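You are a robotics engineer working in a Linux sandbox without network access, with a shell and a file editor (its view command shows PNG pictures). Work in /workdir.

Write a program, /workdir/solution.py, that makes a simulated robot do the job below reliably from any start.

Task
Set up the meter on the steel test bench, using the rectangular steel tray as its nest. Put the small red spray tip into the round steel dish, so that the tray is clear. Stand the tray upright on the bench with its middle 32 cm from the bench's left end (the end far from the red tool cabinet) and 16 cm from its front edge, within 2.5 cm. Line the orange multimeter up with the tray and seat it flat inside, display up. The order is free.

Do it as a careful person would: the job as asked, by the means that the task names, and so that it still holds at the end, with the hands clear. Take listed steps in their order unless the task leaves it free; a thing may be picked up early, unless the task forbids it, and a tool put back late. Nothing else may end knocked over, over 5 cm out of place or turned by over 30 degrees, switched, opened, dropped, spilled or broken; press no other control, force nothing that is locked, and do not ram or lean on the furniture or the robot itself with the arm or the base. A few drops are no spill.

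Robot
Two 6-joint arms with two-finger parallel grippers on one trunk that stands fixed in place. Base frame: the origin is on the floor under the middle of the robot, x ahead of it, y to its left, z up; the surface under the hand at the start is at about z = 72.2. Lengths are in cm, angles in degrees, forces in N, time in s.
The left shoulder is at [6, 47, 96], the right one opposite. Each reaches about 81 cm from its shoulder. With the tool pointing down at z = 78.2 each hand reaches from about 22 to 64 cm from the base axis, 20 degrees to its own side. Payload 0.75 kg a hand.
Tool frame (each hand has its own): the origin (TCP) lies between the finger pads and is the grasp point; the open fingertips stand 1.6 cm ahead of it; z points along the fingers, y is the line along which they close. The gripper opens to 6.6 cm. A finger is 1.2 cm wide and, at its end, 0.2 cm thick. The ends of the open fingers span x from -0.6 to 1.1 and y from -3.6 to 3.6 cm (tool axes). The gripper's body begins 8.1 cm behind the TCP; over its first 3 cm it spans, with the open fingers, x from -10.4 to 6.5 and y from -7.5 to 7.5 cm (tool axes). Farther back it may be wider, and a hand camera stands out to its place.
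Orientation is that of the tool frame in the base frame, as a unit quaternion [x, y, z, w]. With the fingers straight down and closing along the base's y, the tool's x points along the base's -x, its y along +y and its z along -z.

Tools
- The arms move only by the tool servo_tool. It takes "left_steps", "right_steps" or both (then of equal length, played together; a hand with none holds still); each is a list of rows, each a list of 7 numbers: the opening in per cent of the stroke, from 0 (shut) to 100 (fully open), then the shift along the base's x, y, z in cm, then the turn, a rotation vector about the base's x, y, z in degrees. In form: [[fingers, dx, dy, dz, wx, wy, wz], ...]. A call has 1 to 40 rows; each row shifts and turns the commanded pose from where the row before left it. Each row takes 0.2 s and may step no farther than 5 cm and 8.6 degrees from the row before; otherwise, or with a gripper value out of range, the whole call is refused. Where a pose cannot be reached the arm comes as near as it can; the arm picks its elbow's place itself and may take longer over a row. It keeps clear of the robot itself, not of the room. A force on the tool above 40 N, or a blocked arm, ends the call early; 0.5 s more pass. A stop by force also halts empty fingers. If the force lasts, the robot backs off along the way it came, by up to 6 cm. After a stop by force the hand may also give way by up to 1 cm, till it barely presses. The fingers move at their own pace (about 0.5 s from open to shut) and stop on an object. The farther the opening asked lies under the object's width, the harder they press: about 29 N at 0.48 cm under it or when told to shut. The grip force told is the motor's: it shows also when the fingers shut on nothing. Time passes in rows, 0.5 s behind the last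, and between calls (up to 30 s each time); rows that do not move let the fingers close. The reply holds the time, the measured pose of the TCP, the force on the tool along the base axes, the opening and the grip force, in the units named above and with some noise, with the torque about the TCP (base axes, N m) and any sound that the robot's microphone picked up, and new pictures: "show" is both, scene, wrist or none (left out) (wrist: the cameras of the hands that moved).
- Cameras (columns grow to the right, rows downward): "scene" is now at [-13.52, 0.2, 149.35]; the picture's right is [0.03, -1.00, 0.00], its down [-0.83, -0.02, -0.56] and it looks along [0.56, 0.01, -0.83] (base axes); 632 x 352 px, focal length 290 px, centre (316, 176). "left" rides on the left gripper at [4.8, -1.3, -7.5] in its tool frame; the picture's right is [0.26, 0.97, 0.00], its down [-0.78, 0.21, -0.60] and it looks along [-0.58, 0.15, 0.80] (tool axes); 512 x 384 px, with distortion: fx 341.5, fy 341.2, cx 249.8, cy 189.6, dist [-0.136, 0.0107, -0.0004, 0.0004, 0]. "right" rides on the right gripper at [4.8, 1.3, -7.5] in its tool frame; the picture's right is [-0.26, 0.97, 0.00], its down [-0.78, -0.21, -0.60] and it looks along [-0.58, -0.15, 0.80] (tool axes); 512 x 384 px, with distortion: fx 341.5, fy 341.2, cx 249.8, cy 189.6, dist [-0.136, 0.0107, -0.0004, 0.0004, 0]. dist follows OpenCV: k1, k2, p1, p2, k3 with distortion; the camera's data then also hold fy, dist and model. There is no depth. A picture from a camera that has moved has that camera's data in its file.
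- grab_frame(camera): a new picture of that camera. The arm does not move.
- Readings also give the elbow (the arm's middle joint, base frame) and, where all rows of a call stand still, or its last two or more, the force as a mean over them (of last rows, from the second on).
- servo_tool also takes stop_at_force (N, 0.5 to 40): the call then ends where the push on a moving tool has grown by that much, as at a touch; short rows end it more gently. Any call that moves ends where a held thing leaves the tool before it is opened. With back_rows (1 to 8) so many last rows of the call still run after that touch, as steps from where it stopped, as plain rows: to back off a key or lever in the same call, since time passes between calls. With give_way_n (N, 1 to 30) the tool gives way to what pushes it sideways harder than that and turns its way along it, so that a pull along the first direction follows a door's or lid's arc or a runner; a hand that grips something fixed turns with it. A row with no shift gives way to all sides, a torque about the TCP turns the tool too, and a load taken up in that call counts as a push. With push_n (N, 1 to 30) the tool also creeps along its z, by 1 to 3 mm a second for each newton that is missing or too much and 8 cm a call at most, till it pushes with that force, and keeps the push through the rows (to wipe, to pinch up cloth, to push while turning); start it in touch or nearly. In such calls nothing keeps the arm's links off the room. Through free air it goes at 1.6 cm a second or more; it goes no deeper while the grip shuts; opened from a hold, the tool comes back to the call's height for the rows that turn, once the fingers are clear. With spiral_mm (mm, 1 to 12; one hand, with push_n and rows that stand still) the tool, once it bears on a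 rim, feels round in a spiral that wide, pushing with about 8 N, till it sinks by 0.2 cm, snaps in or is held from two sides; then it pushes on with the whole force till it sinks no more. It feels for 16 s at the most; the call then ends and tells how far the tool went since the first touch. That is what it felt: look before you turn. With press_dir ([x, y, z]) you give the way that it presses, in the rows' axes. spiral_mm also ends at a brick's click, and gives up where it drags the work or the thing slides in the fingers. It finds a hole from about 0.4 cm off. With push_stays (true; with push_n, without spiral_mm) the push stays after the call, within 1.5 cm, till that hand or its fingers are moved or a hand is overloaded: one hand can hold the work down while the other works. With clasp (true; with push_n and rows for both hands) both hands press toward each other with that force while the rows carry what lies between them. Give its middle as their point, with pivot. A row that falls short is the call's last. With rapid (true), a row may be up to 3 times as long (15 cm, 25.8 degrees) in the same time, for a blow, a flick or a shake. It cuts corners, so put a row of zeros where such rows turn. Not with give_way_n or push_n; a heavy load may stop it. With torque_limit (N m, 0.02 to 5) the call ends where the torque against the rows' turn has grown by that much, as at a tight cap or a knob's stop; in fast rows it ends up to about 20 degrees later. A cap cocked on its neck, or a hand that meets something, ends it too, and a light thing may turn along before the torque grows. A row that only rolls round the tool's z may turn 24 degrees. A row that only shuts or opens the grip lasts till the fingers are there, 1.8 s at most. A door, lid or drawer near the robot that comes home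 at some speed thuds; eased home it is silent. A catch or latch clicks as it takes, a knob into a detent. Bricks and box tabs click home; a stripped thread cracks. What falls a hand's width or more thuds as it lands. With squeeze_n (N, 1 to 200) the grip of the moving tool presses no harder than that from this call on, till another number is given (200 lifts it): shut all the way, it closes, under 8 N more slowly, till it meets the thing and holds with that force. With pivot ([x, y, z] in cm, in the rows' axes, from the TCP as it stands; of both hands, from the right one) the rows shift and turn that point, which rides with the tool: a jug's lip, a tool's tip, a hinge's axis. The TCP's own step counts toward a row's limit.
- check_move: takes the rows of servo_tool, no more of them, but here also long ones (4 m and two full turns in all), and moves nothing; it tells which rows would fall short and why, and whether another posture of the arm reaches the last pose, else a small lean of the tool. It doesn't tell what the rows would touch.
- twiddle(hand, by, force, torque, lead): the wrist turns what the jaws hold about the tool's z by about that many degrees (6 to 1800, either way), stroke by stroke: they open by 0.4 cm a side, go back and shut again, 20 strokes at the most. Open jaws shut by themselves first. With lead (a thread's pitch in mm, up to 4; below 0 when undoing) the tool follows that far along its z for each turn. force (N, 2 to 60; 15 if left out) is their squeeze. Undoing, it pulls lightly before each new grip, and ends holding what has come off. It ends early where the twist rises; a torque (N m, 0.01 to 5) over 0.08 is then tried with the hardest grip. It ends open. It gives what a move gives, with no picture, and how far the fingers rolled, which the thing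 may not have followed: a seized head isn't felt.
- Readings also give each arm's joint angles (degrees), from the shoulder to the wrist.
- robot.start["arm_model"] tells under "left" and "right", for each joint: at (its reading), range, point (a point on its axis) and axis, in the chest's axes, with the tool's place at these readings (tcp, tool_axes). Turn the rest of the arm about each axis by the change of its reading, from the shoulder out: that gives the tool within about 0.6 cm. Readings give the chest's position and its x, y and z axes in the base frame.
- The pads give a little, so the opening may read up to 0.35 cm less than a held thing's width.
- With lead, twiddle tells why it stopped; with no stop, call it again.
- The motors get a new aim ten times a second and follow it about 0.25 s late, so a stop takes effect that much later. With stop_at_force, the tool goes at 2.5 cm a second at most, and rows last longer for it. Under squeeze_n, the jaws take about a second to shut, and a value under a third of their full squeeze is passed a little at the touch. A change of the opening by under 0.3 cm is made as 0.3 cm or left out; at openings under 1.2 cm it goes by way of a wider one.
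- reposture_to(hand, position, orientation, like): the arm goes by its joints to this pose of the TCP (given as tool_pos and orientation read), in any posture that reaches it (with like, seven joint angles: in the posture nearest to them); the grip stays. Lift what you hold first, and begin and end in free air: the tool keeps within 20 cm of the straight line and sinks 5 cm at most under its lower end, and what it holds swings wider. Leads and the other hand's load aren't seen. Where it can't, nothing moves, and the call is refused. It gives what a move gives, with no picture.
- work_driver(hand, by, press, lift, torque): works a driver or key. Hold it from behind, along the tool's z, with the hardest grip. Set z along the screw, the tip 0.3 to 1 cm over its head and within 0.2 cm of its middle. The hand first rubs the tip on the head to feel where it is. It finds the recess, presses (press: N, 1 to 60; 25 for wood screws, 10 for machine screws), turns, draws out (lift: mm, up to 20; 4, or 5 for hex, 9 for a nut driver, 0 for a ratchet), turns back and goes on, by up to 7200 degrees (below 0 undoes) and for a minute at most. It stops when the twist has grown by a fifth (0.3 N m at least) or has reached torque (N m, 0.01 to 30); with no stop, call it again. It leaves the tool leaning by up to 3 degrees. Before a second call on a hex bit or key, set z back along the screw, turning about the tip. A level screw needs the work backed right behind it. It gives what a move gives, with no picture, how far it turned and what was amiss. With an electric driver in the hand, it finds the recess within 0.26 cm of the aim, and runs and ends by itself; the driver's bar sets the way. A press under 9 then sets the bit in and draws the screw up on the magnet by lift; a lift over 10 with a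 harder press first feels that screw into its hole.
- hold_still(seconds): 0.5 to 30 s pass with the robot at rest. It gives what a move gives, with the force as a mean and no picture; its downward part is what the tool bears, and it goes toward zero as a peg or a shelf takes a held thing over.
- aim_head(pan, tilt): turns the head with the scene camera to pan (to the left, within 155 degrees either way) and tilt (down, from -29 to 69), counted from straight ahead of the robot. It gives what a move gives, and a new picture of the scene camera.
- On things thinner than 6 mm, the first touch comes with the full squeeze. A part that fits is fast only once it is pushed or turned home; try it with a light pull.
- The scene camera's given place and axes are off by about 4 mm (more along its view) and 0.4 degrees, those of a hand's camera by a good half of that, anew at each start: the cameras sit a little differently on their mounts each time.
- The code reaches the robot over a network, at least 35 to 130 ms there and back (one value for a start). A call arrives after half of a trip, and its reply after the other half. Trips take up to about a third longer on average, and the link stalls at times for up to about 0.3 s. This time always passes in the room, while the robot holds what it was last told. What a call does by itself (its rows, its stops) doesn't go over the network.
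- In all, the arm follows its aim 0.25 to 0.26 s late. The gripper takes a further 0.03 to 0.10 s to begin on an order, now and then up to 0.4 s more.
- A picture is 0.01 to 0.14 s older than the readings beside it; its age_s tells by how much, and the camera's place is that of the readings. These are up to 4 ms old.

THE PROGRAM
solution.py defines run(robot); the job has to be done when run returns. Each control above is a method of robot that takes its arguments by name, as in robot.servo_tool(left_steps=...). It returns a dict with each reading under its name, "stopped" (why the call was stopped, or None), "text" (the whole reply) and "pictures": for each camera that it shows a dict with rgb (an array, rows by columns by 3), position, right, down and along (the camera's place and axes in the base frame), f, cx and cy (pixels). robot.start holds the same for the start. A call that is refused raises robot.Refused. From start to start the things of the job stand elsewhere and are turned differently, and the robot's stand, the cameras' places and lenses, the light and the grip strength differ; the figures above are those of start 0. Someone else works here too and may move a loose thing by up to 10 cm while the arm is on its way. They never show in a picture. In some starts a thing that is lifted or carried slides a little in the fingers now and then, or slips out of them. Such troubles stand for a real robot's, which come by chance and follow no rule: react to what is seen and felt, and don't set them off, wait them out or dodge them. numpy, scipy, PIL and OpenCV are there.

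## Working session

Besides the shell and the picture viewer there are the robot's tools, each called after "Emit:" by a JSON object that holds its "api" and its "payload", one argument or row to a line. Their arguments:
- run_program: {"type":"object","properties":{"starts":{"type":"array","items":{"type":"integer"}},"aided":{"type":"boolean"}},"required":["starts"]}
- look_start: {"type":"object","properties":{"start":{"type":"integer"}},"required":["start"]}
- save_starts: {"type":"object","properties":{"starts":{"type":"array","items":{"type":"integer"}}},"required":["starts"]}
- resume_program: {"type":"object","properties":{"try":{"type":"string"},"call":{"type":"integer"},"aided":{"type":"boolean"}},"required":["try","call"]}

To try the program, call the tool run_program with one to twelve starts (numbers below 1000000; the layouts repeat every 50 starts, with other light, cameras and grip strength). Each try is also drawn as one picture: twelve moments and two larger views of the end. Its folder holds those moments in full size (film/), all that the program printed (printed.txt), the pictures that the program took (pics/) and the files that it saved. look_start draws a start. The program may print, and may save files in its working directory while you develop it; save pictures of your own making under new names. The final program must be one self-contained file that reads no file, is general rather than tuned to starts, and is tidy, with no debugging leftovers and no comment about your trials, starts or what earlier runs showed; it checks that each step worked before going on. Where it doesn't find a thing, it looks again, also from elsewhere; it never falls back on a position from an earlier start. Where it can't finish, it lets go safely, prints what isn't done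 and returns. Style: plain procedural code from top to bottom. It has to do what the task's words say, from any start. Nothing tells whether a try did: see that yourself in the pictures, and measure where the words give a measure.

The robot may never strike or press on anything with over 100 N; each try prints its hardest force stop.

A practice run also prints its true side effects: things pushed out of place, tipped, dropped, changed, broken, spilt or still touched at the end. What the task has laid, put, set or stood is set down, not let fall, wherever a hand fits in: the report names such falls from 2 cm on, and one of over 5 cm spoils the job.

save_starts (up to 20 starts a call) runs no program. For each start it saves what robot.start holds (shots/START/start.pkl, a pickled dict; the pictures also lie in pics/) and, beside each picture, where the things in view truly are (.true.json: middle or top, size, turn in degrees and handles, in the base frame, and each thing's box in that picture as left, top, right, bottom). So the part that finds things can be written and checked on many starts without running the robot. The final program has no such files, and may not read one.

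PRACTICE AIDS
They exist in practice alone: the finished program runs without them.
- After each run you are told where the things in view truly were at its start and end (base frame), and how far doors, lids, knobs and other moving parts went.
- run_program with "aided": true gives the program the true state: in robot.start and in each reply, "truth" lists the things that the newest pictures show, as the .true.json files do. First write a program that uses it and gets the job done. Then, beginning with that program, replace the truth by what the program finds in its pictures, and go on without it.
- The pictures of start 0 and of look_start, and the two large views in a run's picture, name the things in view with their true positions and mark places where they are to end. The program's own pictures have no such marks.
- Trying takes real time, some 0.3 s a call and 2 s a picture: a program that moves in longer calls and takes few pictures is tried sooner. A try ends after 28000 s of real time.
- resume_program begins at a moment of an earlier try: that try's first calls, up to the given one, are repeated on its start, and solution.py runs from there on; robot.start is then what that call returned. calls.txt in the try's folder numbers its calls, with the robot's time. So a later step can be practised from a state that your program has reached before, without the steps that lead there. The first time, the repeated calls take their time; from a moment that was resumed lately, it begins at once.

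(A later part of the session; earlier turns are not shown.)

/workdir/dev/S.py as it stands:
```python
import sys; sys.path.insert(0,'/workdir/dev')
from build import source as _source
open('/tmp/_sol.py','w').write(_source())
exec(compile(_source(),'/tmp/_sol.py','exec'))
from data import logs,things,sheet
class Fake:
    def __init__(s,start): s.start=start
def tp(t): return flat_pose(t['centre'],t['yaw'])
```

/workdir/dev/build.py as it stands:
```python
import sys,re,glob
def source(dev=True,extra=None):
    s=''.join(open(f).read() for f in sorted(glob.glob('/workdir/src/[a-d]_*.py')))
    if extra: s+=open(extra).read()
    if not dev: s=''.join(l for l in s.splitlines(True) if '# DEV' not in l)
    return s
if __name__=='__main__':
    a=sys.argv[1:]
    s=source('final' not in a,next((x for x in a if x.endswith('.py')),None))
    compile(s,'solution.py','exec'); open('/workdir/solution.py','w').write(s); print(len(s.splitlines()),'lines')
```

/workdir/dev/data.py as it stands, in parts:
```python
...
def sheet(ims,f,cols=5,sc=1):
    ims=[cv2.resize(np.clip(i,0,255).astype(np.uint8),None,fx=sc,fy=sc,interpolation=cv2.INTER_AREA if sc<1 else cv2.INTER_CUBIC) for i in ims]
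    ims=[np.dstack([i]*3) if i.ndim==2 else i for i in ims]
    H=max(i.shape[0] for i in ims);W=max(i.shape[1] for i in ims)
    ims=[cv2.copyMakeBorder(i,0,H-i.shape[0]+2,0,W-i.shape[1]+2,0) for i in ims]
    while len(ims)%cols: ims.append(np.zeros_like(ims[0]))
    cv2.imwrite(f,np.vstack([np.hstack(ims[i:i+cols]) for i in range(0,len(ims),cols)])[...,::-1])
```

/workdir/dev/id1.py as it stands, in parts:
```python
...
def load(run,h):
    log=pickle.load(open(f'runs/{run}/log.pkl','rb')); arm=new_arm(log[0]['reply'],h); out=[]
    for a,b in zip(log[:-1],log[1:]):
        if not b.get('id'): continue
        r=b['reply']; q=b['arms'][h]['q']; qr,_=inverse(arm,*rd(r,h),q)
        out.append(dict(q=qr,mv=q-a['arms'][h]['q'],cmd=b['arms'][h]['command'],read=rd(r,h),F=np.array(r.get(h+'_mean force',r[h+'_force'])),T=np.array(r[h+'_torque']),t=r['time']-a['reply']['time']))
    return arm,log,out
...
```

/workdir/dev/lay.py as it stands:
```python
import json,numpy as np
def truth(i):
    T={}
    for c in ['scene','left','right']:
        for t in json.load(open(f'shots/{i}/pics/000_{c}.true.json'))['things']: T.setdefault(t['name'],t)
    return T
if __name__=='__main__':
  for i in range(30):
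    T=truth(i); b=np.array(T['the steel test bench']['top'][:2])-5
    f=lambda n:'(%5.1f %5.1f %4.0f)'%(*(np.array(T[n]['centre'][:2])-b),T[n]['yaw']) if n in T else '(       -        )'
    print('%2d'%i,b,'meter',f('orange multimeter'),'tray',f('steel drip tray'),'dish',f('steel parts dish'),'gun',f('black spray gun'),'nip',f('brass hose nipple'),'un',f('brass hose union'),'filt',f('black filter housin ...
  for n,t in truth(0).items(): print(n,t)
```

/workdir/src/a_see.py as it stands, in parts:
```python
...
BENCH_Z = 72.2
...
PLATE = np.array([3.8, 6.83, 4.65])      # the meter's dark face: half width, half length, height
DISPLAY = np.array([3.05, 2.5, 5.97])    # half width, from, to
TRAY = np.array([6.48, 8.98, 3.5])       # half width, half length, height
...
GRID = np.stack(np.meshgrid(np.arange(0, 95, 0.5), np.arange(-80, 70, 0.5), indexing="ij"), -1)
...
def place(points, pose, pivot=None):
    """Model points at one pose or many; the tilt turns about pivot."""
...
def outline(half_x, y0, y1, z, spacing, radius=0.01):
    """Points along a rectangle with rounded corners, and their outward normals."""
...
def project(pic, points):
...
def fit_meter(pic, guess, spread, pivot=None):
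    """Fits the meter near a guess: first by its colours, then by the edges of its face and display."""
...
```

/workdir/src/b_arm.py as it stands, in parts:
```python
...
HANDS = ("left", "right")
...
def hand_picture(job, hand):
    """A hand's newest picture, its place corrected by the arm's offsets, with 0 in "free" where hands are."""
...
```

```bash
cd /workdir; sed 's/np.float64//g; s/array//g' runs/017_start13/printed.txt | cut -c1-260 | head -190
```

```text
   #1 ('l', ([0.01, 0.  , 0.14]), ([ 0., 88.,  7.]), 13) ('r', ([0.26, 0.26, 0.07]), ([ 0., 92., 17.]), 13)
   meter [ 31.45 -11.9   72.2   78.5    0.     0.  ] 0.9230769230769231 1.0
   tray [40.5  22.22 72.2  92.32 -0.   -0.  ] 0.5647746728156265
   dish [57.02  5.06] 0.46642393
   tip [40.5 22.5] 4.832237
== t 4.2 [] {'goal': ([37. , 10.5, 72.2, 90. ,  0. ,  0. ]), 'meter': ([ 31.45, -11.9 ,  72.2 ,  78.5 ,   0.  ,   0.  ]), 'tray': ([40.5 , 22.22, 72.2 , 92.32, -0.  , -0.  ]), 'dish': ([57.02,  5.06, 72.2 , -1.68,  0.  , -0.  ]), 'tip': ([40.46, 22.32])} [('y 
   plan_tray left (0, 0, -90, 0) 0.0
   #3 ('l', ([-0.13,  0.02,  0.22]), ([ 0., 61.,  5.]), 12)
   observe left tray [-0.28  0.48  0.02  0.37 -2.51  1.7 ] view 0.82 found 0.99 chi 3.3 [0.11 0.23 0.23 0.27 0.79 0.52]
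   #4 ('l', ([-0.1 , -0.07,  0.06]), ([ 3., 44., 28.]), 6)
   observe left tray [-0.   -0.22 -0.03 -0.11 -0.12  0.1 ] view 0.28 found 1.00 chi 0.5 [1.23 0.19 1.15 0.44 1.57 4.09]
   #5 ('l', ([ 0.09, -0.05,  0.1 ]), ([ 3., 39., 28.]), 6)
   #7 ('l', ([-0.01, -0.2 ,  0.25]), ([ 3., 45., 43.]), 17)
   #8 ('l', ([-0.07, -0.05, -0.05]), ([ 3., 45., 43.]), 10)
   tray width 0.24
   #10 ('l', ([-0.06,  0.01,  0.03]), ([ 3., 52., 43.]), 9)
== done True
   #11 ('l', ([0.3 , 0.05, 0.22]), ([ 3., 88.,  6.]), 10)
   meter [ 31.45 -11.9   72.2   78.45   0.     0.  ] 0.9230769230769231 1.0
   tray [36.66 10.44 72.2  88.18  0.    0.  ] 0.5433829424042362
   dish [57.06  5.02] 0.48965326
   tip [37.  10.5] 3.8210819
== t 26.9 [] {'goal': ([37. , 10.5, 72.2, 90. ,  0. ,  0. ]), 'meter': ([ 31.45, -11.9 ,  72.2 ,  78.5 ,   0.  ,   0.  ]), 'tray': ([36.66, 10.44, 72.2 , 88.18,  0.  ,  0.  ]), 'dish': ([57.06,  5.02, 72.2 , -2.04, -0.  ,  0.  ]), 'tip': ([36.85, 10.68])} [('y
   plan_tip ((1.0006838014843031), 'left', 5.4, (([36.85, 10.68, 72.6 ]), (-94.65285537169127), 27)) ((0.6874176393195867), (([57.06,  5.02, 74.  ]), (-54.42877008053978), 36))
   #13 ('l', ([0.08, 0.1 , 0.07]), ([ 3., 62.,  4.]), 15)
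   observe left tray [ 0.54  0.46 -0.09  1.42 -0.64 -0.08] view 0.76 found 1.00 chi 1.7 [0.1  0.21 0.28 0.31 0.86 0.51]
   tip [37.  10.5] 5.4912953
   #14 ('l', ([-0.27,  0.27, -0.2 ]), ([ 44.,  36., -90.]), 7)
   tip [36.5 10.5] 5.885201
   #15 ('l', ([-0.18, -0.  , -0.11]), ([ 47.,  33., -92.]), 15)
   tip [36.5 10. ] 6.4075675
   #16 ('l', ([-0.07, -0.13, -0.04]), ([ 50.,  30., -94.]), 16)
   tip width 2.64
   #18 ('l', ([-0.06, -0.12,  0.06]), ([ 44.,  34., -87.]), 15)
   tip width 2.64
   #19 ('l', ([ 0.1 , -0.03,  0.16]), ([ 38.,  15., -46.]), 17)
   tip width 2.64
   dish [55.24  6.44] 0.45061487
   #20 ('l', ([ 0.03,  0.06, -0.08]), ([ 3., 38., -0.]), 24)
   tip width 2.64
   dish [56.99  5.13] 0.5651478
   #21 ('l', ([-0.03, -0.05, -0.05]), ([ 3., 35., -0.]), 23)
   #23 ('l', ([-0.1 , -0.12, -0.13]), ([ 3., 35., -0.]), 23)
   tip [56.  6.] 5.8605304
== done True
   #24 ('l', ([ 0.09, -0.03,  0.18]), ([ 3., 88.,  6.]), 13)
   meter [ 31.45 -11.9   72.2   78.47   0.     0.  ] 0.9230769230769231 1.0
   tray [37.1  10.41 72.2  89.89 -0.   -0.  ] 0.6969194709954876
   dish [57.03  5.02] 0.47089833
   tip [56.5  6.5] 4.194945
== t 55.5 [] {'goal': ([37. , 10.5, 72.2, 90. ,  0. ,  0. ]), 'meter': ([ 31.45, -11.9 ,  72.2 ,  78.5 ,   0.  ,   0.  ]), 'tray': ([36.91, 10.6 , 72.2 , 88.87,  0.  ,  0.  ]), 'dish': ([57.03,  5.02, 72.2 , -2.77,  0.  ,  0.  ]), 'tip': ([56.33,  6.69])} [('y
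   seat {'name': 'meter', 'spot': (180, 0), 'end': ([36.91, 10.6 , 73.6 , 88.87,  0.  ,  0.  ]), 'cost': (0.040698634712090044), 'effort': (0.06976601689954531), 'left': ([268.5,  52. ]), 'right': ([453.5,  52. ])}
   #26 ('l', ([-0.3 , -0.38,  0.35]), ([ 2., 61.,  4.]), 28) ('r', ([-0.25,  0.26,  0.2 ]), ([-0., 64.,  6.]), 19)
   observe left meter [ 0.21 -0.37  0.02  0.11  0.04  0.35] view 1.00 found 0.95 chi 1.1 [0.11 0.14 0.41 0.54 0.93 0.63]
   observe right meter [ 0.1  -0.83 -0.11 -3.85 -0.39  1.49] view 1.00 found 1.00 chi 1.9 [0.25 0.23 0.37 0.47 0.92 1.08]
   #27 ('l', ([-0.17,  0.05, -0.22]), ([ 84.,  31., -16.]), 7) ('r', ([-0.31,  0.01,  0.28]), ([ 89.,  48., -50.]), 7)
   observe left meter [-0.23  0.08 -0.1  -0.13 -0.23  0.33] view 0.40 found 0.98 chi 0.9 [0.15 0.08 0.3  0.66 1.   1.07]
   observe right meter [-0.11 -0.41 -0.31 -0.27 -0.33 -0.24] view 0.69 found 0.87 chi 0.6 [0.1  0.07 0.16 0.56 0.49 0.78]
   #28 ('l', ([-0.19, -0.03,  0.08]), ([ 91.,  29., -23.]), 16) ('r', ([-0.04, -0.06,  0.1 ]), ([ 98.,  47., -61.]), 12)
   observe left meter [ 0.01 -0.01 -0.    0.06 -0.23 -0.04] view 0.42 found 0.98 chi 0.1 [0.05 0.1  0.2  0.58 0.79 0.72]
   observe right meter [-0.   -0.03  0.   -0.01  0.12 -0.13] view 0.66 found 0.88 chi 0.1 [0.03 0.07 0.11 0.49 0.37 0.55]
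   #29 ('l', ([-0.2 , -0.13,  0.  ]), ([ 93.,  29., -25.]), 16) ('r', ([-0.02, -0.14, -0.12]), ([101.,  47., -64.]), 12)
   #30 ('l', ([ 0.23,  0.1 , -0.35]), ([ 92.,  28., -22.]), 33) ('r', ([-0.1 ,  0.09, -0.16]), ([102.,  46., -64.]), 26)
   clasp width 9.97 expected 10.05 [  -0.07   -0.12    3.35 -178.16   -0.     -0.  ]
   #31 ('l', ([ 0.3 ,  0.32, -0.37]), ([ 90.,  28., -20.]), 18) ('r', ([-0.17,  0.24,  0.17]), ([ 99.,  46., -61.]), 22)
   carry [-0.07 -0.3   0.1   2.41  0.    0.  ] width 9.89 [('y tip', [55.2, 6.2, 75.0], -36.0, 0), (' tray', [37.0, 10.3, 73.9], -92.0, 0), ('meter', [31.0, -12.8, 75.7], 81.0, 2), (' dish', [56.3, 4.3, 74.3], 105.0, 0)]
   #32 ('l', ([ 0.07,  0.11, -0.24]), ([ 93.,  27., -23.]), 20) ('r', ([-0.07,  0.02, -0.26]), ([ 98.,  47., -59.]), 20)
   carry [-0.02 -0.06  0.25  0.74  0.    0.  ] width 9.77 [('y tip', [55.2, 6.2, 75.0], -36.0, 0), (' tray', [37.0, 10.3, 73.9], -92.0, 0), ('meter', [31.0, -12.5, 75.9], 90.0, 1), (' dish', [56.3, 4.3, 74.3], 105.0, 0)]
   #33 ('l', ([ 0.1 ,  0.02, -0.33]), ([ 85.,  28., -14.]), 14) ('r', ([0.33, 0.01, 0.15]), ([ 92.,  45., -51.]), 20)
   carry [-0.23 -0.03  0.09 -1.46  0.    0.  ] width 9.77 [('y tip', [55.2, 6.2, 75.0], -36.0, 0), (' tray', [37.0, 10.3, 73.9], -92.0, 0), ('meter', [30.8, -12.5, 79.4], 88.0, 2), (' dish', [56.3, 4.3, 74.3], 105.0, 0)]
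   see_meter [ 31.55 -14.38  74.44  85.72  -4.45   3.25] 0.5846153846153846 0.5789473684210527 [0.17 0.38 0.28 0.68 1.91 1.17]
   see_meter [ 31.52 -12.64  76.15  86.41  -4.77  -1.81] 0.5846153846153846 0.5394736842105263 [0.1  0.18 0.13 0.57 1.03 0.81]
   #34 ('l', ([ 0.03, -0.05, -0.11]), ([ 84.,  28., -13.]), 19) ('r', ([ 0.12, -0.04, -0.07]), ([ 92.,  46., -51.]), 16)
   carry [-0.1   0.06  0.09 -0.56  0.    0.  ] width 9.77 [('y tip', [55.2, 6.2, 75.0], -36.0, 0), (' tray', [37.0, 10.3, 73.9], -92.0, 0), ('meter', [31.0, -12.4, 79.5], 88.0, 1), (' dish', [56.3, 4.3, 74.3], 105.0, 0)]
   #35 ('l', ([ 0.06, -0.06,  0.21]), ([ 90.,  27., -19.]), 24) ('r', ([-0.11, -0.12, -0.03]), ([ 96.,  45., -56.]), 21)
   carry [ 0.01  0.1  -0.09  1.04  0.    0.  ] width 9.73 [('y tip', [55.2, 6.2, 75.0], -36.0, 0), (' tray', [37.0, 10.3, 73.9], -92.0, 0), ('meter', [31.0, -12.3, 77.1], 90.0, 3), (' dish', [56.3, 4.3, 74.3], 105.0, 0)]
   #36 ('l', ([ 0.09,  0.07, -0.11]), ([ 95.,  27., -24.]), 30) ('r', ([-0.08,  0.1 ,  0.09]), ([ 99.,  46., -61.]), 22)
   carry [-0.05 -0.09  0.01  0.92  0.    0.  ] width 9.76 [('y tip', [55.2, 6.2, 75.0], -36.0, 0), (' tray', [37.0, 10.3, 73.9], -92.0, 0), ('meter', [31.0, -12.6, 75.0], 90.0, 0), (' dish', [56.3, 4.3, 74.3], 105.0, 0)]
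   #37 ('l', ([-0.13,  0.04,  0.04]), ([ 96.,  28., -26.]), 21) ('r', ([-0.08, -0.04,  0.12]), ([ 97.,  47., -60.]), 16)
   #38 ('l', ([-0.17,  0.12,  0.03]), ([ 87.,  29., -16.]), 19) ('r', ([ 0.05, -0.07,  0.18]), ([ 85.,  49., -47.]), 15)
== done False
   #39 ('l', ([-0.05,  0.11,  0.14]), ([ 3., 88.,  7.]), 9) ('r', ([0.01, 0.11, 0.01]), ([ 1., 93., 20.]), 9)
   meter [ 31.51 -12.12  72.2   90.08   0.     0.  ] 0.8846153846153846 1.0
   tray [37.11 10.42 72.2  89.89  0.    0.  ] 0.683832597013648
   dish [57.03  5.  ] 0.46761203
   tip [56.5  6.5] 4.1474085
== t 85.5 [] {'goal': ([37. , 10.5, 72.2, 90. ,  0. ,  0. ]), 'meter': ([ 31.4 , -12.17,  72.21,  89.34,   0.  ,   0.  ]), 'tray': ([36.81, 10.68, 72.2 , 88.42,  0.  ,  0.  ]), 'dish': ([57.03,  5.  , 72.2 , -4.05,  0.  , -0.  ]), 'tip': ([56.33,  6.66])} [('y
   seat {'name': 'meter', 'spot': (180, 0), 'end': ([36.81, 10.68, 73.6 , 88.42,  0.  ,  0.  ]), 'cost': (0.036082913350966715), 'effort': (0.05976798929606357), 'left': ([264.34,  52.  ]), 'right': ([449.34,  52.  ])}
   #41 ('l', ([ 0.05, -0.18, -0.05]), ([ 2., 62.,  4.]), 20) ('r', ([-0.08,  0.23,  0.26]), ([ 1., 63.,  7.]), 12)
   observe left meter [ 0.24 -0.14 -0.03  0.33 -0.18  0.17] view 1.00 found 0.93 chi 2.2 [0.13 0.14 0.36 0.55 0.75 0.73]
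   observe right meter [ 0.2  -0.    0.06  0.13 -0.39 -0.08] view 1.00 found 1.00 chi 1.1 [0.18 0.26 0.4  0.41 1.12 0.86]
   #42 ('l', ([-0.13,  0.1 ,  0.02]), ([ 83.,  33., -17.]), 5) ('r', ([-0.15, -0.21,  0.2 ]), ([ 92.,  46., -50.]), 6)
   observe left meter [ 0.04 -0.07 -0.08  0.35 -0.36 -0.11] view 0.62 found 0.91 chi 0.7 [0.11 0.07 0.18 0.55 0.62 0.81]
   observe right meter [ 0.14 -0.07 -0.01  0.25  0.16  0.03] view 0.58 found 0.95 chi 1.0 [0.09 0.07 0.19 0.5  0.6  0.8 ]
   #43 ('l', ([-0.06, -0.04,  0.12]), ([ 89.,  32., -23.]), 18) ('r', ([ 0.06, -0.11,  0.04]), ([102.,  46., -62.]), 11)
   observe left meter [-0.03 -0.04  0.04  0.21 -0.14 -0.21] view 0.58 found 0.95 chi 0.4 [0.03 0.07 0.13 0.48 0.52 0.56]
   observe right meter [ 0.07 -0.04  0.01  0.2   0.07  0.06] view 0.55 found 0.94 chi 0.4 [0.03 0.07 0.14 0.46 0.53 0.61]
   #44 ('l', ([-0.23, -0.14,  0.16]), ([ 91.,  31., -25.]), 16) ('r', ([-0.07, -0.04,  0.02]), ([105.,  46., -65.]), 12)
   #45 ('l', ([ 0.11, -0.01, -0.38]), ([ 89.,  31., -23.]), 28) ('r', ([ 0.1 , -0.  , -0.07]), ([106.,  45., -64.]), 19)
   clasp width 9.86 expected 9.85 [  -0.11    0.03    3.32 -180.01   -0.     -0.  ]
   #46 ('l', ([-0.29,  0.33, -1.62]), ([ 88.,  31., -22.]), 14) ('r', ([0.31, 0.09, 0.32]), ([104.,  44., -62.]), 23)
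   carry [-0.   -0.27  0.65 -4.22  0.    0.  ] width 9.79 [('y tip', [55.2, 6.2, 75.0], -36.0, 0), (' tray', [37.0, 10.3, 73.9], -92.0, 0), ('meter', [31.2, -12.7, 76.0], 86.0, 12), (' dish', [56.3, 4.3, 74.3], 105.0, 0)]
   #47 ('l', ([ 0.03, -0.12,  0.38]), ([ 88.,  31., -21.]), 27) ('r', ([ 0.15, -0.09, -0.2 ]), ([105.,  45., -62.]), 19)
   carry [-0.12  0.12 -0.09 -0.76  0.    0.  ] width 9.82 [('y tip', [55.2, 6.2, 75.0], -36.0, 0), (' tray', [37.0, 10.3, 73.9], -92.0, 0), ('meter', [31.1, -12.4, 75.3], 88.0, 3), (' dish', [56.3, 4.3, 74.3], 105.0, 0)]
   #48 ('l', ([-0.06, -0.13,  0.26]), ([ 84.,  31., -17.]), 20) ('r', ([-0.01, -0.18, -0.26]), ([102.,  43., -58.]), 20)
   carry [ 0.03  0.17  0.   -0.12  0.    0.  ] width 9.81 [('y tip', [55.2, 6.2, 75.0], -36.0, 0), (' tray', [37.0, 10.3, 73.9], -92.0, 0), ('meter', [31.2, -12.3, 77.1], 88.0, 2), (' dish', [56.3, 4.3, 74.3], 105.0, 0)]
   #49 ('l', ([ 0.19, -0.08,  0.01]), ([ 81.,  31., -12.]), 15) ('r', ([ 0.11, -0.08, -0.12]), ([ 98.,  43., -53.]), 17)
   carry [-0.16  0.09  0.06  0.56  0.    0.  ] width 9.84 [('y tip', [55.2, 6.2, 75.0], -36.0, 0), (' tray', [37.0, 10.3, 73.9], -92.0, 0), ('meter', [31.0, -12.4, 79.1], 89.0, 1), (' dish', [56.3, 4.3, 74.3], 105.0, 0)]
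   see_meter [ 31.65 -12.89  75.26  89.35  -0.25  -0.8 ] 0.6076923076923076 0.5569620253164557 [0.14 0.37 0.26 0.65 1.9  1.05]
   see_meter [ 31.73 -12.52  75.78  87.73  -6.35  -2.82] 0.5923076923076923 0.5584415584415584 [0.12 0.18 0.15 0.59 1.24 0.84]
   #50 ('l', ([-0.4 ,  0.1 , -0.43]), ([ 82.,  31., -13.]), 28) ('r', ([ 0.01,  0.06, -0.07]), ([ 97.,  43., -52.]), 11)
   carry [ 0.18 -0.1   0.25 -2.4   0.    0.  ] width 9.79 [('y tip', [55.2, 6.2, 75.0], -36.0, 0), (' tray', [37.0, 10.3, 73.9], -92.0, 0), ('meter', [31.4, -12.6, 79.3], 86.0, 3), (' dish', [56.3, 4.3, 74.3], 105.0, 0)]
   #51 ('l', ([-0.13, -0.06,  0.17]), ([ 85.,  31., -17.]), 29) ('r', ([-0.07, -0.  , -0.14]), ([102.,  45., -58.]), 24)
   carry [ 0.05  0.05 -0.01 -0.37  0.    0.  ] width 9.82 [('y tip', [55.2, 6.2, 75.0], -36.0, 0), (' tray', [37.0, 10.3, 73.9], -92.0, 0), ('meter', [31.4, -12.5, 77.0], 87.0, 1), (' dish', [56.3, 4.3, 74.3], 105.0, 0)]
   #52 ('l', ([-0.21, -0.09, -0.16]), ([ 88.,  31., -21.]), 25) ('r', ([ 0.24, -0.12, -0.22]), ([106.,  45., -63.]), 37)
   carry [-0.05  0.13  0.19 -2.7   0.    0.  ] width 9.81 [('y tip', [55.2, 6.2, 75.0], -36.0, 0), (' tray', [37.0, 10.3, 73.9], -92.0, 0), ('meter', [31.1, -12.4, 75.0], 86.0, 0), (' dish', [56.3, 4.3, 74.3], 105.0, 0)]
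   #53 ('l', ([-0.07,  0.  , -0.06]), ([ 89.,  32., -22.]), 21) ('r', ([ 0.04, -0.13,  0.09]), ([104.,  46., -63.]), 14)
   #54 ('l', ([-0.19,  0.04,  0.01]), ([ 80.,  34., -14.]), 19) ('r', ([ 0.13, -0.27,  0.14]), ([ 91.,  47., -49.]), 15)
== done False
   #55 ('l', ([-0.02, -0.04,  0.03]), ([ 3., 88.,  7.]), 9) ('r', ([ 0.07,  0.03, -0.13]), ([ 1., 93., 19.]), 8)
   meter [ 31.6  -11.98  72.2   85.95   0.     0.  ] 0.8846153846153846 1.0
   tray [37.07 10.43 72.2  89.48 -0.    0.  ] 0.6843440463064269
   dish [56.98  5.  ] 0.4696074
   tip [56.5  6.5] 4.226213
== t 117.3 [] {'goal': ([37. , 10.5, 72.2, 90. ,  0. ,  0. ]), 'meter': ([ 31.34, -12.06,  72.39,  85.73,   0.  ,   0.  ]), 'tray': ([36.79, 10.69, 72.2 , 88.44,  0.  ,  0.  ]), 'dish': ([56.98,  5.  , 72.2 , -1.96, -0.  , -0.  ]), 'tip': ([56.33,  6.69])} [('
   seat {'name': 'meter', 'spot': (180, 0), 'end': ([36.79, 10.69, 73.6 , 88.44,  0.  ,  0.  ]), 'cost': (0.03395124499375433), 'effort': (0.05660573453625375), 'left': ([265.73,  52.  ]), 'right': ([450.73,  52.  ])}
   #57 ('l', ([-0.31, -0.27,  0.16]), ([ 2., 62.,  4.]), 20) ('r', ([0.05, 0.  , 0.15]), ([ 1., 63.,  7.]), 9)
   observe left meter [ 0.17  0.03 -0.21 -0.19  0.1   0.11] view 1.00 found 0.97 chi 2.0 [0.13 0.14 0.38 0.54 0.81 0.72]
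   observe right meter [ 0.12  0.06 -0.13 -0.11 -0.31  0.22] view 1.00 found 1.00 chi 1.5 [0.21 0.24 0.39 0.45 1.02 0.94]
   #58 ('l', ([-0.29, -0.05, -0.12]), ([ 82.,  33., -16.]), 4) ('r', ([-0.12, -0.18, -0.12]), ([ 90.,  46., -49.]), 6)
   observe left meter [ 0.1   0.02 -0.22 -0.05 -0.2  -0.02] view 0.55 found 0.94 chi 1.4 [0.12 0.07 0.21 0.58 0.71 0.88]
   observe right meter [ 0.09 -0.   -0.19 -0.02  0.2   0.02] view 0.62 found 0.91 chi 1.3 [0.1  0.07 0.18 0.53 0.57 0.82]
   #59 ('l', ([-0.33, -0.14,  0.01]), ([ 89.,  31., -23.]), 16) ('r', ([-0.01,  0.04,  0.14]), ([100.,  46., -61.]), 11)
   observe left meter [ 0.   -0.01 -0.01 -0.17 -0.07  0.  ] view 0.50 found 0.97 chi 0.1 [0.03 0.09 0.16 0.61 0.62 0.71]
   observe right meter [ 0.02 -0.01 -0.03  0.05  0.08  0.01] view 0.59 found 0.92 chi 0.1 [0.03 0.07 0.12 0.46 0.47 0.57]
   #60 ('l', ([-0.24, -0.25,  0.09]), ([ 91.,  30., -24.]), 17) ('r', ([ 0.16, -0.08,  0.03]), ([103.,  46., -64.]), 12)
   #61 ('l', ([ 0.1 ,  0.05, -0.34]), ([ 90.,  30., -23.]), 29) ('r', ([ 0.12, -0.01, -0.03]), ([104.,  45., -63.]), 17)
   clasp width 9.79 expected 9.85 [  -0.13   -0.05    3.29 -180.39   -0.     -0.  ]
   #62 ('l', ([ 0.18,  0.18, -0.19]), ([ 88.,  30., -21.]), 16) ('r', ([0.32, 0.09, 0.13]), ([103.,  45., -62.]), 21)
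   carry [-0.25 -0.15  0.03 -1.21  0.    0.  ] width 9.76 [('y tip', [55.2, 6.2, 75.0], -36.0, 0), (' tray', [37.0, 10.3, 73.9], -92.0, 0), ('meter', [31.0, -12.6, 75.4], 85.0, 1), (' dish', [56.3, 4.3, 74.3], 105.0, 0)]
   #63 ('l', ([-0.12,  0.1 , -0.47]), ([ 89.,  30., -21.]), 19) ('r', ([-0.02,  0.1 , -0.11]), ([103.,  45., -62.]), 19)
   carry [ 0.06 -0.1   0.29 -0.66  0.    0.  ] width 9.74 [('y tip', [55.2, 6.2, 75.0], -36.0, 0), (' tray', [37.0, 10.3, 73.9], -92.0, 0), ('meter', [31.3, -12.6, 75.7], 88.0, 1), (' dish', [56.3, 4.3, 74.3], 105.0, 0)]
   #64 ('l', ([ 0.14, -0.02,  0.12]), ([ 82.,  30., -13.]), 18) ('r', ([ 0.11, -0.04,  0.05]), ([ 96.,  44., -52.]), 20)
   carry [-0.14  0.03 -0.08  0.12  0.    0.  ] width 9.75 [('y tip', [55.2, 6.2, 75.0], -36.0, 0), (' tray', [37.0, 10.3, 73.9], -92.0, 0), ('meter', [31.1, -12.5, 79.0], 89.0, 3), (' dish', [56.3, 4.3, 74.3], 105.0, 0)]
   see_meter [ 31.9  -12.54  75.03  90.34   3.72  -3.33] 0.6076923076923076 0.5316455696202531 [0.13 0.22 0.18 0.65 1.24 0.99]
   see_meter [ 31.39 -12.24  76.46  89.16  -1.94  -1.67] 0.5615384615384615 0.7397260273972602 [0.1  0.13 0.1  0.49 0.73 0.73]
   #65 ('l', ([-0.33, -0.18,  0.19]), ([ 87.,  32., -21.]), 19) ('r', ([-0.06, -0.21, -0.13]), ([ 98.,  41., -48.]), 25)
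   carry [ 0.16  0.2  -0.03 -1.52  0.    0.  ] width 9.74 [('y tip', [55.2, 6.2, 75.0], -36.0, 0), (' tray', [37.0, 10.3, 73.9], -92.0, 0), ('meter', [32.1, -9.0, 79.0], 88.0, 4), (' dish', [56.3, 4.3, 74.3], 105.0, 0)]
   #66 ('l', ([-0.29, -0.17, -0.04]), ([ 89.,  34., -26.]), 17) ('r', ([ 0.11, -0.14, -0.07]), ([ 98.,  39., -44.]), 26)
   carry [ 0.05  0.17  0.06 -2.34  0.    0.  ] width 9.80 [('y tip', [55.2, 6.2, 75.0], -36.0, 0), (' tray', [37.0, 10.3, 73.9], -92.0, 0), ('meter', [32.8, -5.8, 79.1], 87.0, 3), (' dish', [56.3, 4.3, 74.3], 105.0, 0)]
   #67 ('l', ([-0.11, -0.17, -0.02]), ([ 90.,  37., -31.]), 17) ('r', ([ 0.2 , -0.22, -0.23]), ([ 96.,  37., -39.]), 26)
   carry [-0.09  0.2   0.13 -1.79  0.    0.  ] width 9.76 [('y tip', [55.2, 6.2, 75.0], -36.0, 0), (' tray', [37.0, 10.3, 73.9], -92.0, 0), ('meter', [33.4, -2.5, 79.2], 87.0, 3), (' dish', [56.3, 4.3, 74.3], 105.0, 0)]
   #68 ('l', ([-0.04, -0.06,  0.13]), ([ 90.,  39., -34.]), 17) ('r', ([ 0.23, -0.11, -0.06]), ([ 94.,  35., -33.]), 28)
   carry [-0.14  0.1  -0.03 -1.49  0.    0.  ] width 9.72 [('y tip', [55.2, 6.2, 75.0], -36.0, 0), (' tray', [37.0, 10.3, 73.9], -92.0, 0), ('meter', [34.2, 0.7, 79.0], 87.0, 3), (' dish', [56.3, 4.3, 74.3], 105.0, 0)]
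   #69 ('l', ([ 0.  , -0.22,  0.11]), ([ 89.,  42., -38.]), 16) ('r', ([ 0.3 , -0.25, -0.02]), ([ 90.,  33., -26.]), 29)
   carry [-0.17  0.24 -0.04 -1.73  0.    0.  ] width 9.73 [('y tip', [55.2, 6.2, 75.0], -36.0, 0), (' tray', [37.0, 10.3, 73.9], -92.0, 0), ('meter', [35.0, 4.1, 79.0], 87.0, 3), (' dish', [56.3, 4.3, 74.3], 105.0, 0)]
   #70 ('l', ([-0.01, -0.2 ,  0.1 ]), ([ 87.,  45., -41.]), 17) ('r', ([ 0.33, -0.2 , -0.04]), ([ 85.,  32., -19.]), 28)
   carry [-0.18  0.21 -0.03 -1.91  0.    0.  ] width 9.76 [('y tip', [55.2, 6.2, 75.0], -36.0, 0), (' tray', [37.0, 10.3, 73.9], -92.0, 0), ('meter', [35.8, 7.4, 79.0], 87.0, 3), (' dish', [56.3, 4.3, 74.3], 105.0, 0)]
   #71 ('l', ([ 0.06, -0.14,  0.24]), ([ 85.,  48., -43.]), 18) ('r', ([ 0.37, -0.19, -0.23]), ([78., 31., -9.]), 29)
   carry [-0.23  0.17 -0.   -1.76  0.    0.  ] width 9.73 [('y tip', [55.2, 6.2, 75.0], -36.0, 0), (' tray', [37.0, 10.3, 73.9], -92.0, 0), ('meter', [36.5, 10.6, 79.1], 87.0, 4), (' dish', [56.3, 4.3, 74.3], 105.0, 0)]
   observe left tray [ 0.18 -0.03  0.13 -0.08 -0.12 -0.38] view 0.12 found 1.00 chi 1.7 [1.19 0.49 1.07 1.17 3.44 3.52]
   observe right tray [ 1.11 -0.02  0.56  0.53 -0.14 -1.22] view 0.12 found 0.61 chi 23.4 [1.45 0.46 1.2  0.91 3.47 3.53]
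   #72 ('l', ([ 0.03,  0.12, -0.03]), ([ 88.,  44., -41.]), 25) ('r', ([-0.03,  0.09,  0.3 ]), ([ 86.,  32., -18.]), 19)
   carry [-0.05 -0.11 -0.13 -0.01  0.    0.  ] width 9.70 [('y tip', [55.2, 6.2, 75.0], -36.0, 0), (' tray', [36.9, 10.3, 73.9], -92.0, 0), ('meter', [35.7, 7.2, 78.9], 87.0, 3), (' dish', [56.3, 4.3, 74.3], 105.0, 0)]
   #73 ('l', ([0.02, 0.09, 0.02]), ([ 89.,  42., -38.]), 25) ('r', ([-0.03,  0.13, -0.08]), ([ 91.,  33., -26.]), 18)
   carry [-0.04 -0.1   0.03  0.04  0.    0.  ] width 9.72 [('y tip', [55.2, 6.2, 75.0], -36.0, 0), (' tray', [36.9, 10.3, 73.9], -92.0, 0), ('meter', [34.9, 4.0, 79.1], 87.0, 3), (' dish', [56.3, 4.3, 74.3], 105.0, 0)]
   #74 ('l', ([-0.13,  0.14, -0.22]), ([ 90.,  40., -35.]), 26) ('r', ([-0.17,  0.14,  0.19]), ([ 95.,  35., -34.]), 18)
   carry [ 0.11 -0.15  0.02  0.06  0.    0.  ] width 9.71 [('y tip', [55.2, 6.2, 75.0], -36.0, 0), (' tray', [36.9, 10.3, 73.9], -92.0, 0), ('meter', [34.3, 0.6, 79.1], 87.0, 3), (' dish', [56.3, 4.3, 74.3], 105.0, 0)]
   #75 ('l', ([ 0.14,  0.07, -0.2 ]), ([ 90.,  37., -31.]), 27) ('r', ([-0.12,  0.12, -0.08]), ([ 97.,  37., -39.]), 17)
   carry [-0.04 -0.1   0.14  1.46  0.    0.  ] width 9.74 [('y tip', [55.2, 6.2, 75.0], -36.0, 0), (' tray', [36.9, 10.3, 73.9], -92.0, 0), ('meter', [33.4, -2.6, 79.2], 89.0, 3), (' dish', [56.3, 4.3, 74.3], 105.0, 0)]
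   #76 ('l', ([0.1 , 0.03, 0.16]), ([ 89.,  34., -27.]), 30) ('r', ([-0.15,  0.04, -0.  ]), ([ 98.,  39., -44.]), 16)
   carry [-0.01 -0.02 -0.08  1.25  0.    0.  ] width 9.74 [('y tip', [55.2, 6.2, 75.0], -36.0, 0), (' tray', [36.9, 10.3, 73.9], -92.0, 0), ('meter', [32.6, -5.8, 79.0], 89.0, 3), (' dish', [56.3, 4.3, 74.3], 105.0, 0)]
   #77 ('l', ([0.14, 0.  , 0.01]), ([ 87.,  32., -21.]), 31) ('r', ([-0.16,  0.02, -0.01]), ([ 99.,  41., -49.]), 17)
   carry [-0.01  0.   -0.    1.56  0.    0.  ] width 9.75 [('y tip', [55.2, 6.2, 75.0], -36.0, 0), (' tray', [36.9, 10.3, 73.9], -92.0, 0), ('meter', [31.9, -9.0, 79.1], 89.0, 3), (' dish', [56.3, 4.3, 74.3], 105.0, 0)]
   #78 ('l', ([ 0.22,  0.1 , -0.  ]), ([ 84.,  30., -15.]), 31) ('r', ([-0.03,  0.15,  0.03]), ([ 97.,  44., -52.]), 18)
   carry [-0.12 -0.14 -0.01  1.37  0.    0.  ] width 9.79 [('y tip', [55.2, 6.2, 75.0], -36.0, 0), (' tray', [36.9, 10.3, 73.9], -92.0, 0), ('meter', [31.0, -12.4, 79.0], 90.0, 3), (' dish', [56.3, 4.3, 74.3], 105.0, 0)]
   #79 ('l', ([ 0.01,  0.29, -0.42]), ([ 87.,  30., -18.]), 25) ('r', ([-0.06,  0.23,  0.28]), ([101.,  44., -58.]), 25)
   carry [-0.02 -0.27  0.07  0.19  0.    0.  ] width 9.76 [('y tip', [55.2, 6.2, 75.0], -36.0, 0), (' tray', [36.9, 10.3, 73.9], -92.0, 0), ('meter', [31.0, -12.6, 77.0], 89.0, 4), (' dish', [56.3, 4.3, 74.3], 105.0, 0)]
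   #80 ('l', ([-0.18,  0.  , -0.39]), ([ 91.,  30., -23.]), 37) ('r', ([ 0.18, -0.06, -0.04]), ([105.,  45., -63.]), 27)
   carry [-0.03  0.01  0.22 -1.98  0.    0.  ] width 9.74 [('y tip', [55.2, 6.2, 75.0], -36.0, 0), (' tray', [36.9, 10.3, 73.9], -92.0, 0), ('meter', [31.0, -12.3, 75.0], 86.0, 0), (' dish', [56.3, 4.3, 74.3], 105.0, 0)]
   #81 ('l', ([-0.15,  0.15, -0.05]), ([ 92.,  31., -24.]), 21) ('r', ([ 0.03, -0.14,  0.09]), ([104.,  45., -64.]), 15)
   #82 ('l', ([-0.17,  0.07, -0.03]), ([ 83.,  33., -15.]), 18) ('r', ([0.02, 0.03, 0.02]), ([ 89.,  47., -49.]), 15)
== done False
   #83 ('l', ([-0.  ,  0.  ,  0.07]), ([ 3., 88.,  8.]), 9) ('r', ([-0.04,  0.03, -0.11]), ([ 1., 93., 19.]), 8)
   meter [ 31.48 -11.78  72.2   85.93   0.     0.  ] 0.8846153846153846 1.0
   tray [37.09 10.41 72.2  89.89  0.   -0.  ] 0.6804493317338453
   dish [57.03  5.  ] 0.4742625
   tip [56.5  6.5] 4.108936
== t 171.6 [] {'goal': ([37. , 10.5, 72.2, 90. ,  0. ,  0. ]), 'meter': ([ 31.3 , -12.05,  72.42,  86.47,  -1.94,  -1.67]), 'tray': ([36.79, 10.7 , 72.2 , 88.44,  0.  ,  0.  ]), 'dish': ([57.03,  5.  , 72.2 , -3.41, -0.  , -0.  ]), 'tip': ([56.32,  6.68])} [('
   seat {'name': 'meter', 'spot': (180, 0), 'end': ([36.79, 10.7 , 73.6 , 88.44,  0.  ,  0.  ]), 'cost': (0.03502079046741055), 'effort': (0.06102755044708635), 'left': ([266.47,  52.  ]), 'right': ([451.47,  52.  ])}
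```

```bash
cd /workdir; ls runs/017_start13 runs/017_start13/pics | head -120; cat dev/data.py; cat dev/mont.py
```

```text
runs/017_start13:
calls.txt
film
film.png
log.pkl
pics
printed.txt
solution.py

runs/017_start13/pics:
000_left.json
000_left.png
000_right.json
000_right.png
000_scene.json
000_scene.png
002_scene.json
002_scene.png
003_left.json
003_left.png
004_left.json
004_left.png
015_scene.json
015_scene.png
016_left.json
016_left.png
017_left.json
017_left.png
019_left.json
019_left.png
022_left.json
022_left.png
022_scene.json
022_scene.png
023_left.json
023_left.png
023_scene.json
023_scene.png
024_left.json
024_left.png
024_scene.json
024_scene.png
027_left.json
027_left.png
030_scene.json
030_scene.png
031_left.json
031_left.png
031_right.json
031_right.png
033_left.json
033_left.png
033_right.json
033_right.png
034_left.json
034_left.png
034_right.json
034_right.png
040_left.json
040_left.png
040_right.json
040_right.png
040_scene.json
040_scene.png
049_scene.json
049_scene.png
050_left.json
050_left.png
050_right.json
050_right.png
052_left.json
052_left.png
052_right.json
052_right.png
053_left.json
053_left.png
053_right.json
053_right.png
061_left.json
061_left.png
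061_right.json
061_right.png
061_scene.json
061_scene.png
069_scene.json
069_scene.png
070_left.json
070_left.png
070_right.json
070_right.png
071_left.json
071_left.png
071_right.json
071_right.png
073_left.json
073_left.png
073_right.json
073_right.png
078_left.json
078_left.png
078_right.json
078_right.png
078_scene.json
078_scene.png
086_left.json
086_left.png
086_right.json
086_right.png
086_scene.json
086_scene.png
101_scene.json
101_scene.png
102_left.json
102_left.png
102_right.json
102_right.png
103_left.json
103_left.png
103_right.json
103_right.png
import sys,glob,pickle,re,time; sys.path.insert(0,'dev')
import numpy as np, cv2
from lay import truth as lay_truth
np.set_printoptions(precision=2,suppress=True,linewidth=220)
def logs(pat='01[34]_*'):
    for d in sorted(glob.glob('runs/'+pat),key=lambda s:int(s.split('start')[1])):
        yield int(d.split('start')[1]),pickle.load(open(d+'/log.pkl','rb'))
def things(log):
    T={}
    for e in log:
        for t in e['reply'].get('truth',[]): T.setdefault(t['name'],t)
    return T
def sheet(ims,f,cols=5,sc=1):
    ims=[cv2.resize(np.clip(i,0,255).astype(np.uint8),None,fx=sc,fy=sc,interpolation=cv2.INTER_AREA if sc<1 else cv2.INTER_CUBIC) for i in ims]
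    ims=[np.dstack([i]*3) if i.ndim==2 else i for i in ims]
    H=max(i.shape[0] for i in ims);W=max(i.shape[1] for i in ims)
    ims=[cv2.copyMakeBorder(i,0,H-i.shape[0]+2,0,W-i.shape[1]+2,0) for i in ims]
    while len(ims)%cols: ims.append(np.zeros_like(ims[0]))
    cv2.imwrite(f,np.vstack([np.hstack(ims[i:i+cols]) for i in range(0,len(ims),cols)])[...,::-1])
import sys,cv2,numpy as np
# mont.py out cols scale files...
out,cols,sc=sys.argv[1],int(sys.argv[2]),float(sys.argv[3])
ims=[]
for f in sys.argv[4:]:
    im=cv2.imread(f)
    if im is None: continue
    im=cv2.resize(im,None,fx=sc,fy=sc,interpolation=cv2.INTER_AREA if sc<1 else cv2.INTER_CUBIC)
    cv2.putText(im,'/'.join(f.split('/')[-3:])[-34:],(3,12),0,0.4,(0,255,255),1); ims.append(im)
H=max(i.shape[0] for i in ims);W=max(i.shape[1] for i in ims)
ims=[cv2.copyMakeBorder(i,0,H-i.shape[0],0,W-i.shape[1],0) for i in ims]
while len(ims)%cols: ims.append(np.zeros_like(ims[0]))
cv2.imwrite(out,np.vstack([np.hstack(ims[i:i+cols]) for i in range(0,len(ims),cols)]))
```

```bash
cd /workdir; P=runs/017_start13/pics; python3 dev/mont.py viz/m.png 3 1.0 $P/040_left.png $P/040_right.png $P/040_scene.png $P/086_left.png $P/086_right.png $P/086_scene.png
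```

```text
(no output)
```

View /workdir/viz/m.png

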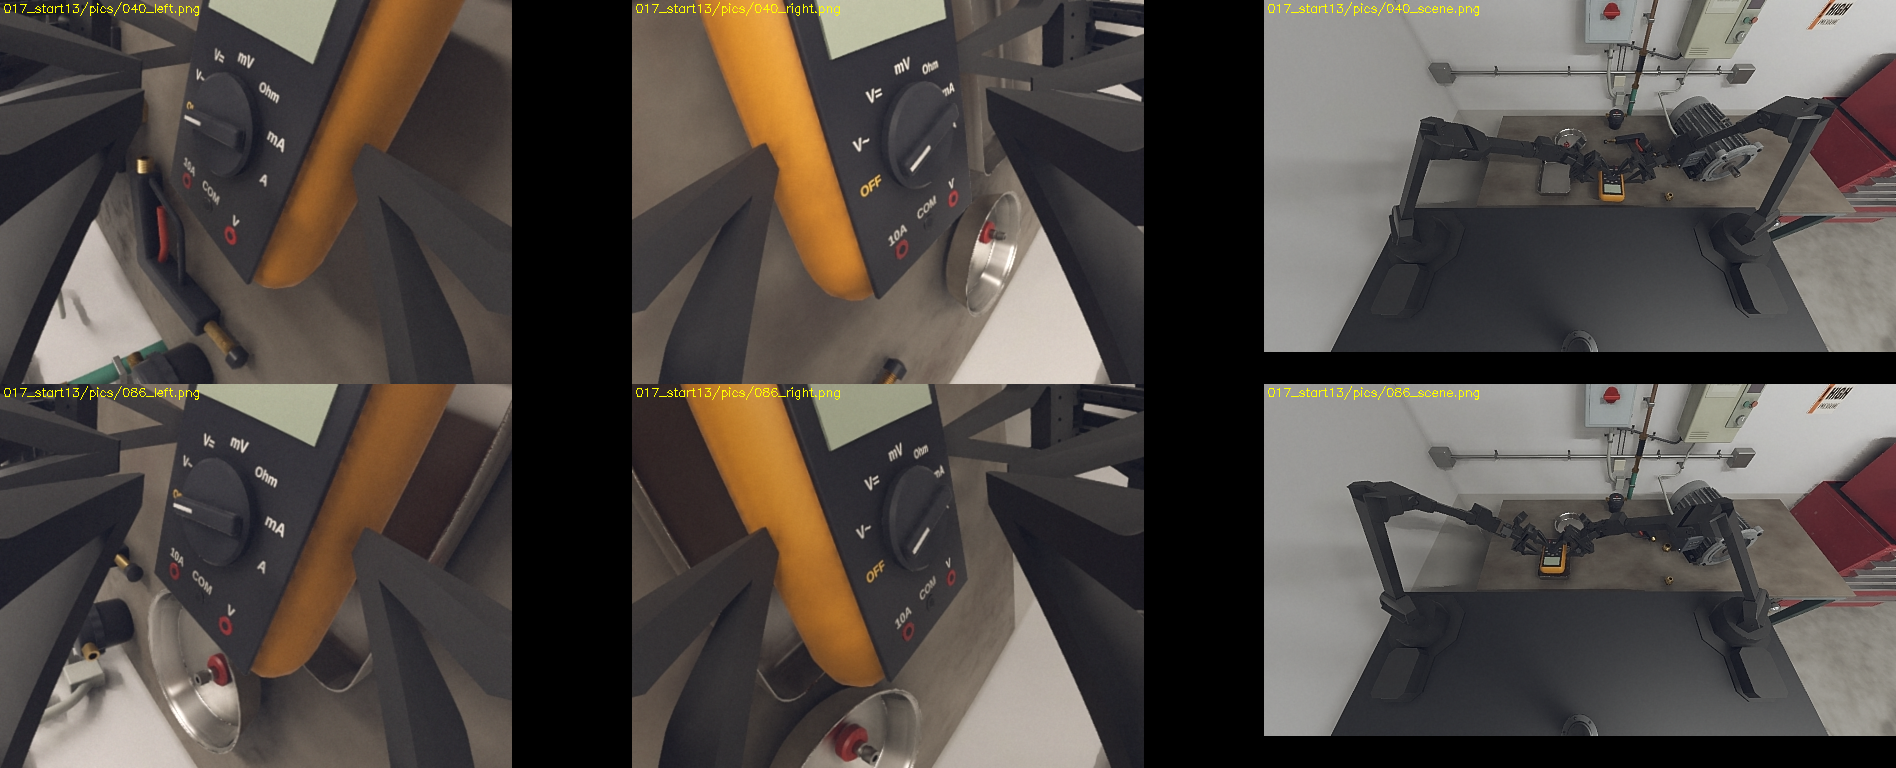

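```bash
cd /workdir; cat > dev/x1.py <<'E'
from S import *
import sys
def restore(e):
    job=copy.deepcopy(e['job']); job['reply']=e['reply']; job['clutter']=np.zeros(GRID.shape[:2],np.float32); return job
def draw(im,pic,pts,col):
    for p in project(pic,pts): cv2.circle(im,(int(p[0]*16),int(p[1]*16)),20,col,-1,cv2.LINE_AA,4)
def meter_pts(): return np.vstack([outline(PLATE[0], -PLATE[1], PLATE[1], PLATE[2], 0.5)[0],outline(*DISPLAY, PLATE[2] + 0.02, 0.4)[0]])
def tray_pts(): return outline(TRAY[0],-TRAY[1],TRAY[1],TRAY[2],0.4,1.5)[0]
if __name__=='__main__':
    log=pickle.load(open('runs/017_start13/log.pkl','rb'))
    ims=[]
    for i in (33,49,64,71):
        job=restore(log[i])
        for hand in HANDS:
            pic=hand_picture(job,hand); im=(pic['rgb']*(0.6+0.4*pic['free'][...,None])).astype(np.uint8).copy()
            g=job['meter'].copy(); g[2]=BENCH_Z+4.3
            if i==71: g[:2]=job['tray'][:2]
            fit=fit_meter(pic,g,np.array([1,1,1,4,6,6.]))
            print(i,hand,g,fit['pose'],fit['view'],fit['found'])
            draw(im,pic,place(meter_pts(),g),(0,255,255)); draw(im,pic,place(meter_pts(),fit['pose']),(255,0,0))
            draw(im,pic,place(tray_pts(),job['tray']),(0,255,0))
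            ims.append(im)
    sheet(ims,'viz/m.png',4,0.95)
E
python3 dev/x1.py
```

```text
33 left [ 31.43 -12.14  76.5   89.16   0.     0.  ] [ 31.4  -12.7   75.84  88.22   2.57   1.04] 0.5769230769230769 0.4266666666666667
33 right [ 31.43 -12.14  76.5   89.16   0.     0.  ] [ 31.55 -12.65  76.03  86.34  -5.56  -1.81] 0.5923076923076923 0.5324675324675324
49 left [ 31.36 -11.96  76.5   87.94   0.     0.  ] [ 31.42 -12.11  76.34  89.4    0.08  -0.9 ] 0.5769230769230769 0.9066666666666666
49 right [ 31.36 -11.96  76.5   87.94   0.     0.  ] [ 31.48 -12.18  76.19  88.92  -1.34  -1.56] 0.5923076923076923 0.5324675324675324
64 left [ 31.39 -12.16  76.5   87.78   0.     0.  ] [ 31.9  -12.54  75.03  90.34   3.72  -3.34] 0.6076923076923076 0.5316455696202531
64 right [ 31.39 -12.16  76.5   87.78   0.     0.  ] [ 31.59 -12.48  76.16  88.15  -5.64  -2.85] 0.5769230769230769 0.6133333333333333
71 left [36.79 10.7  76.5  86.63 -1.94 -1.67] [36.65 10.71 76.37 87.05 -3.34 -2.49] 0.5538461538461539 0.9305555555555556
71 right [36.79 10.7  76.5  86.63 -1.94 -1.67] [36.53 10.82 76.62 87.2  -3.02 -2.34] 0.5692307692307692 0.9324324324324325
```

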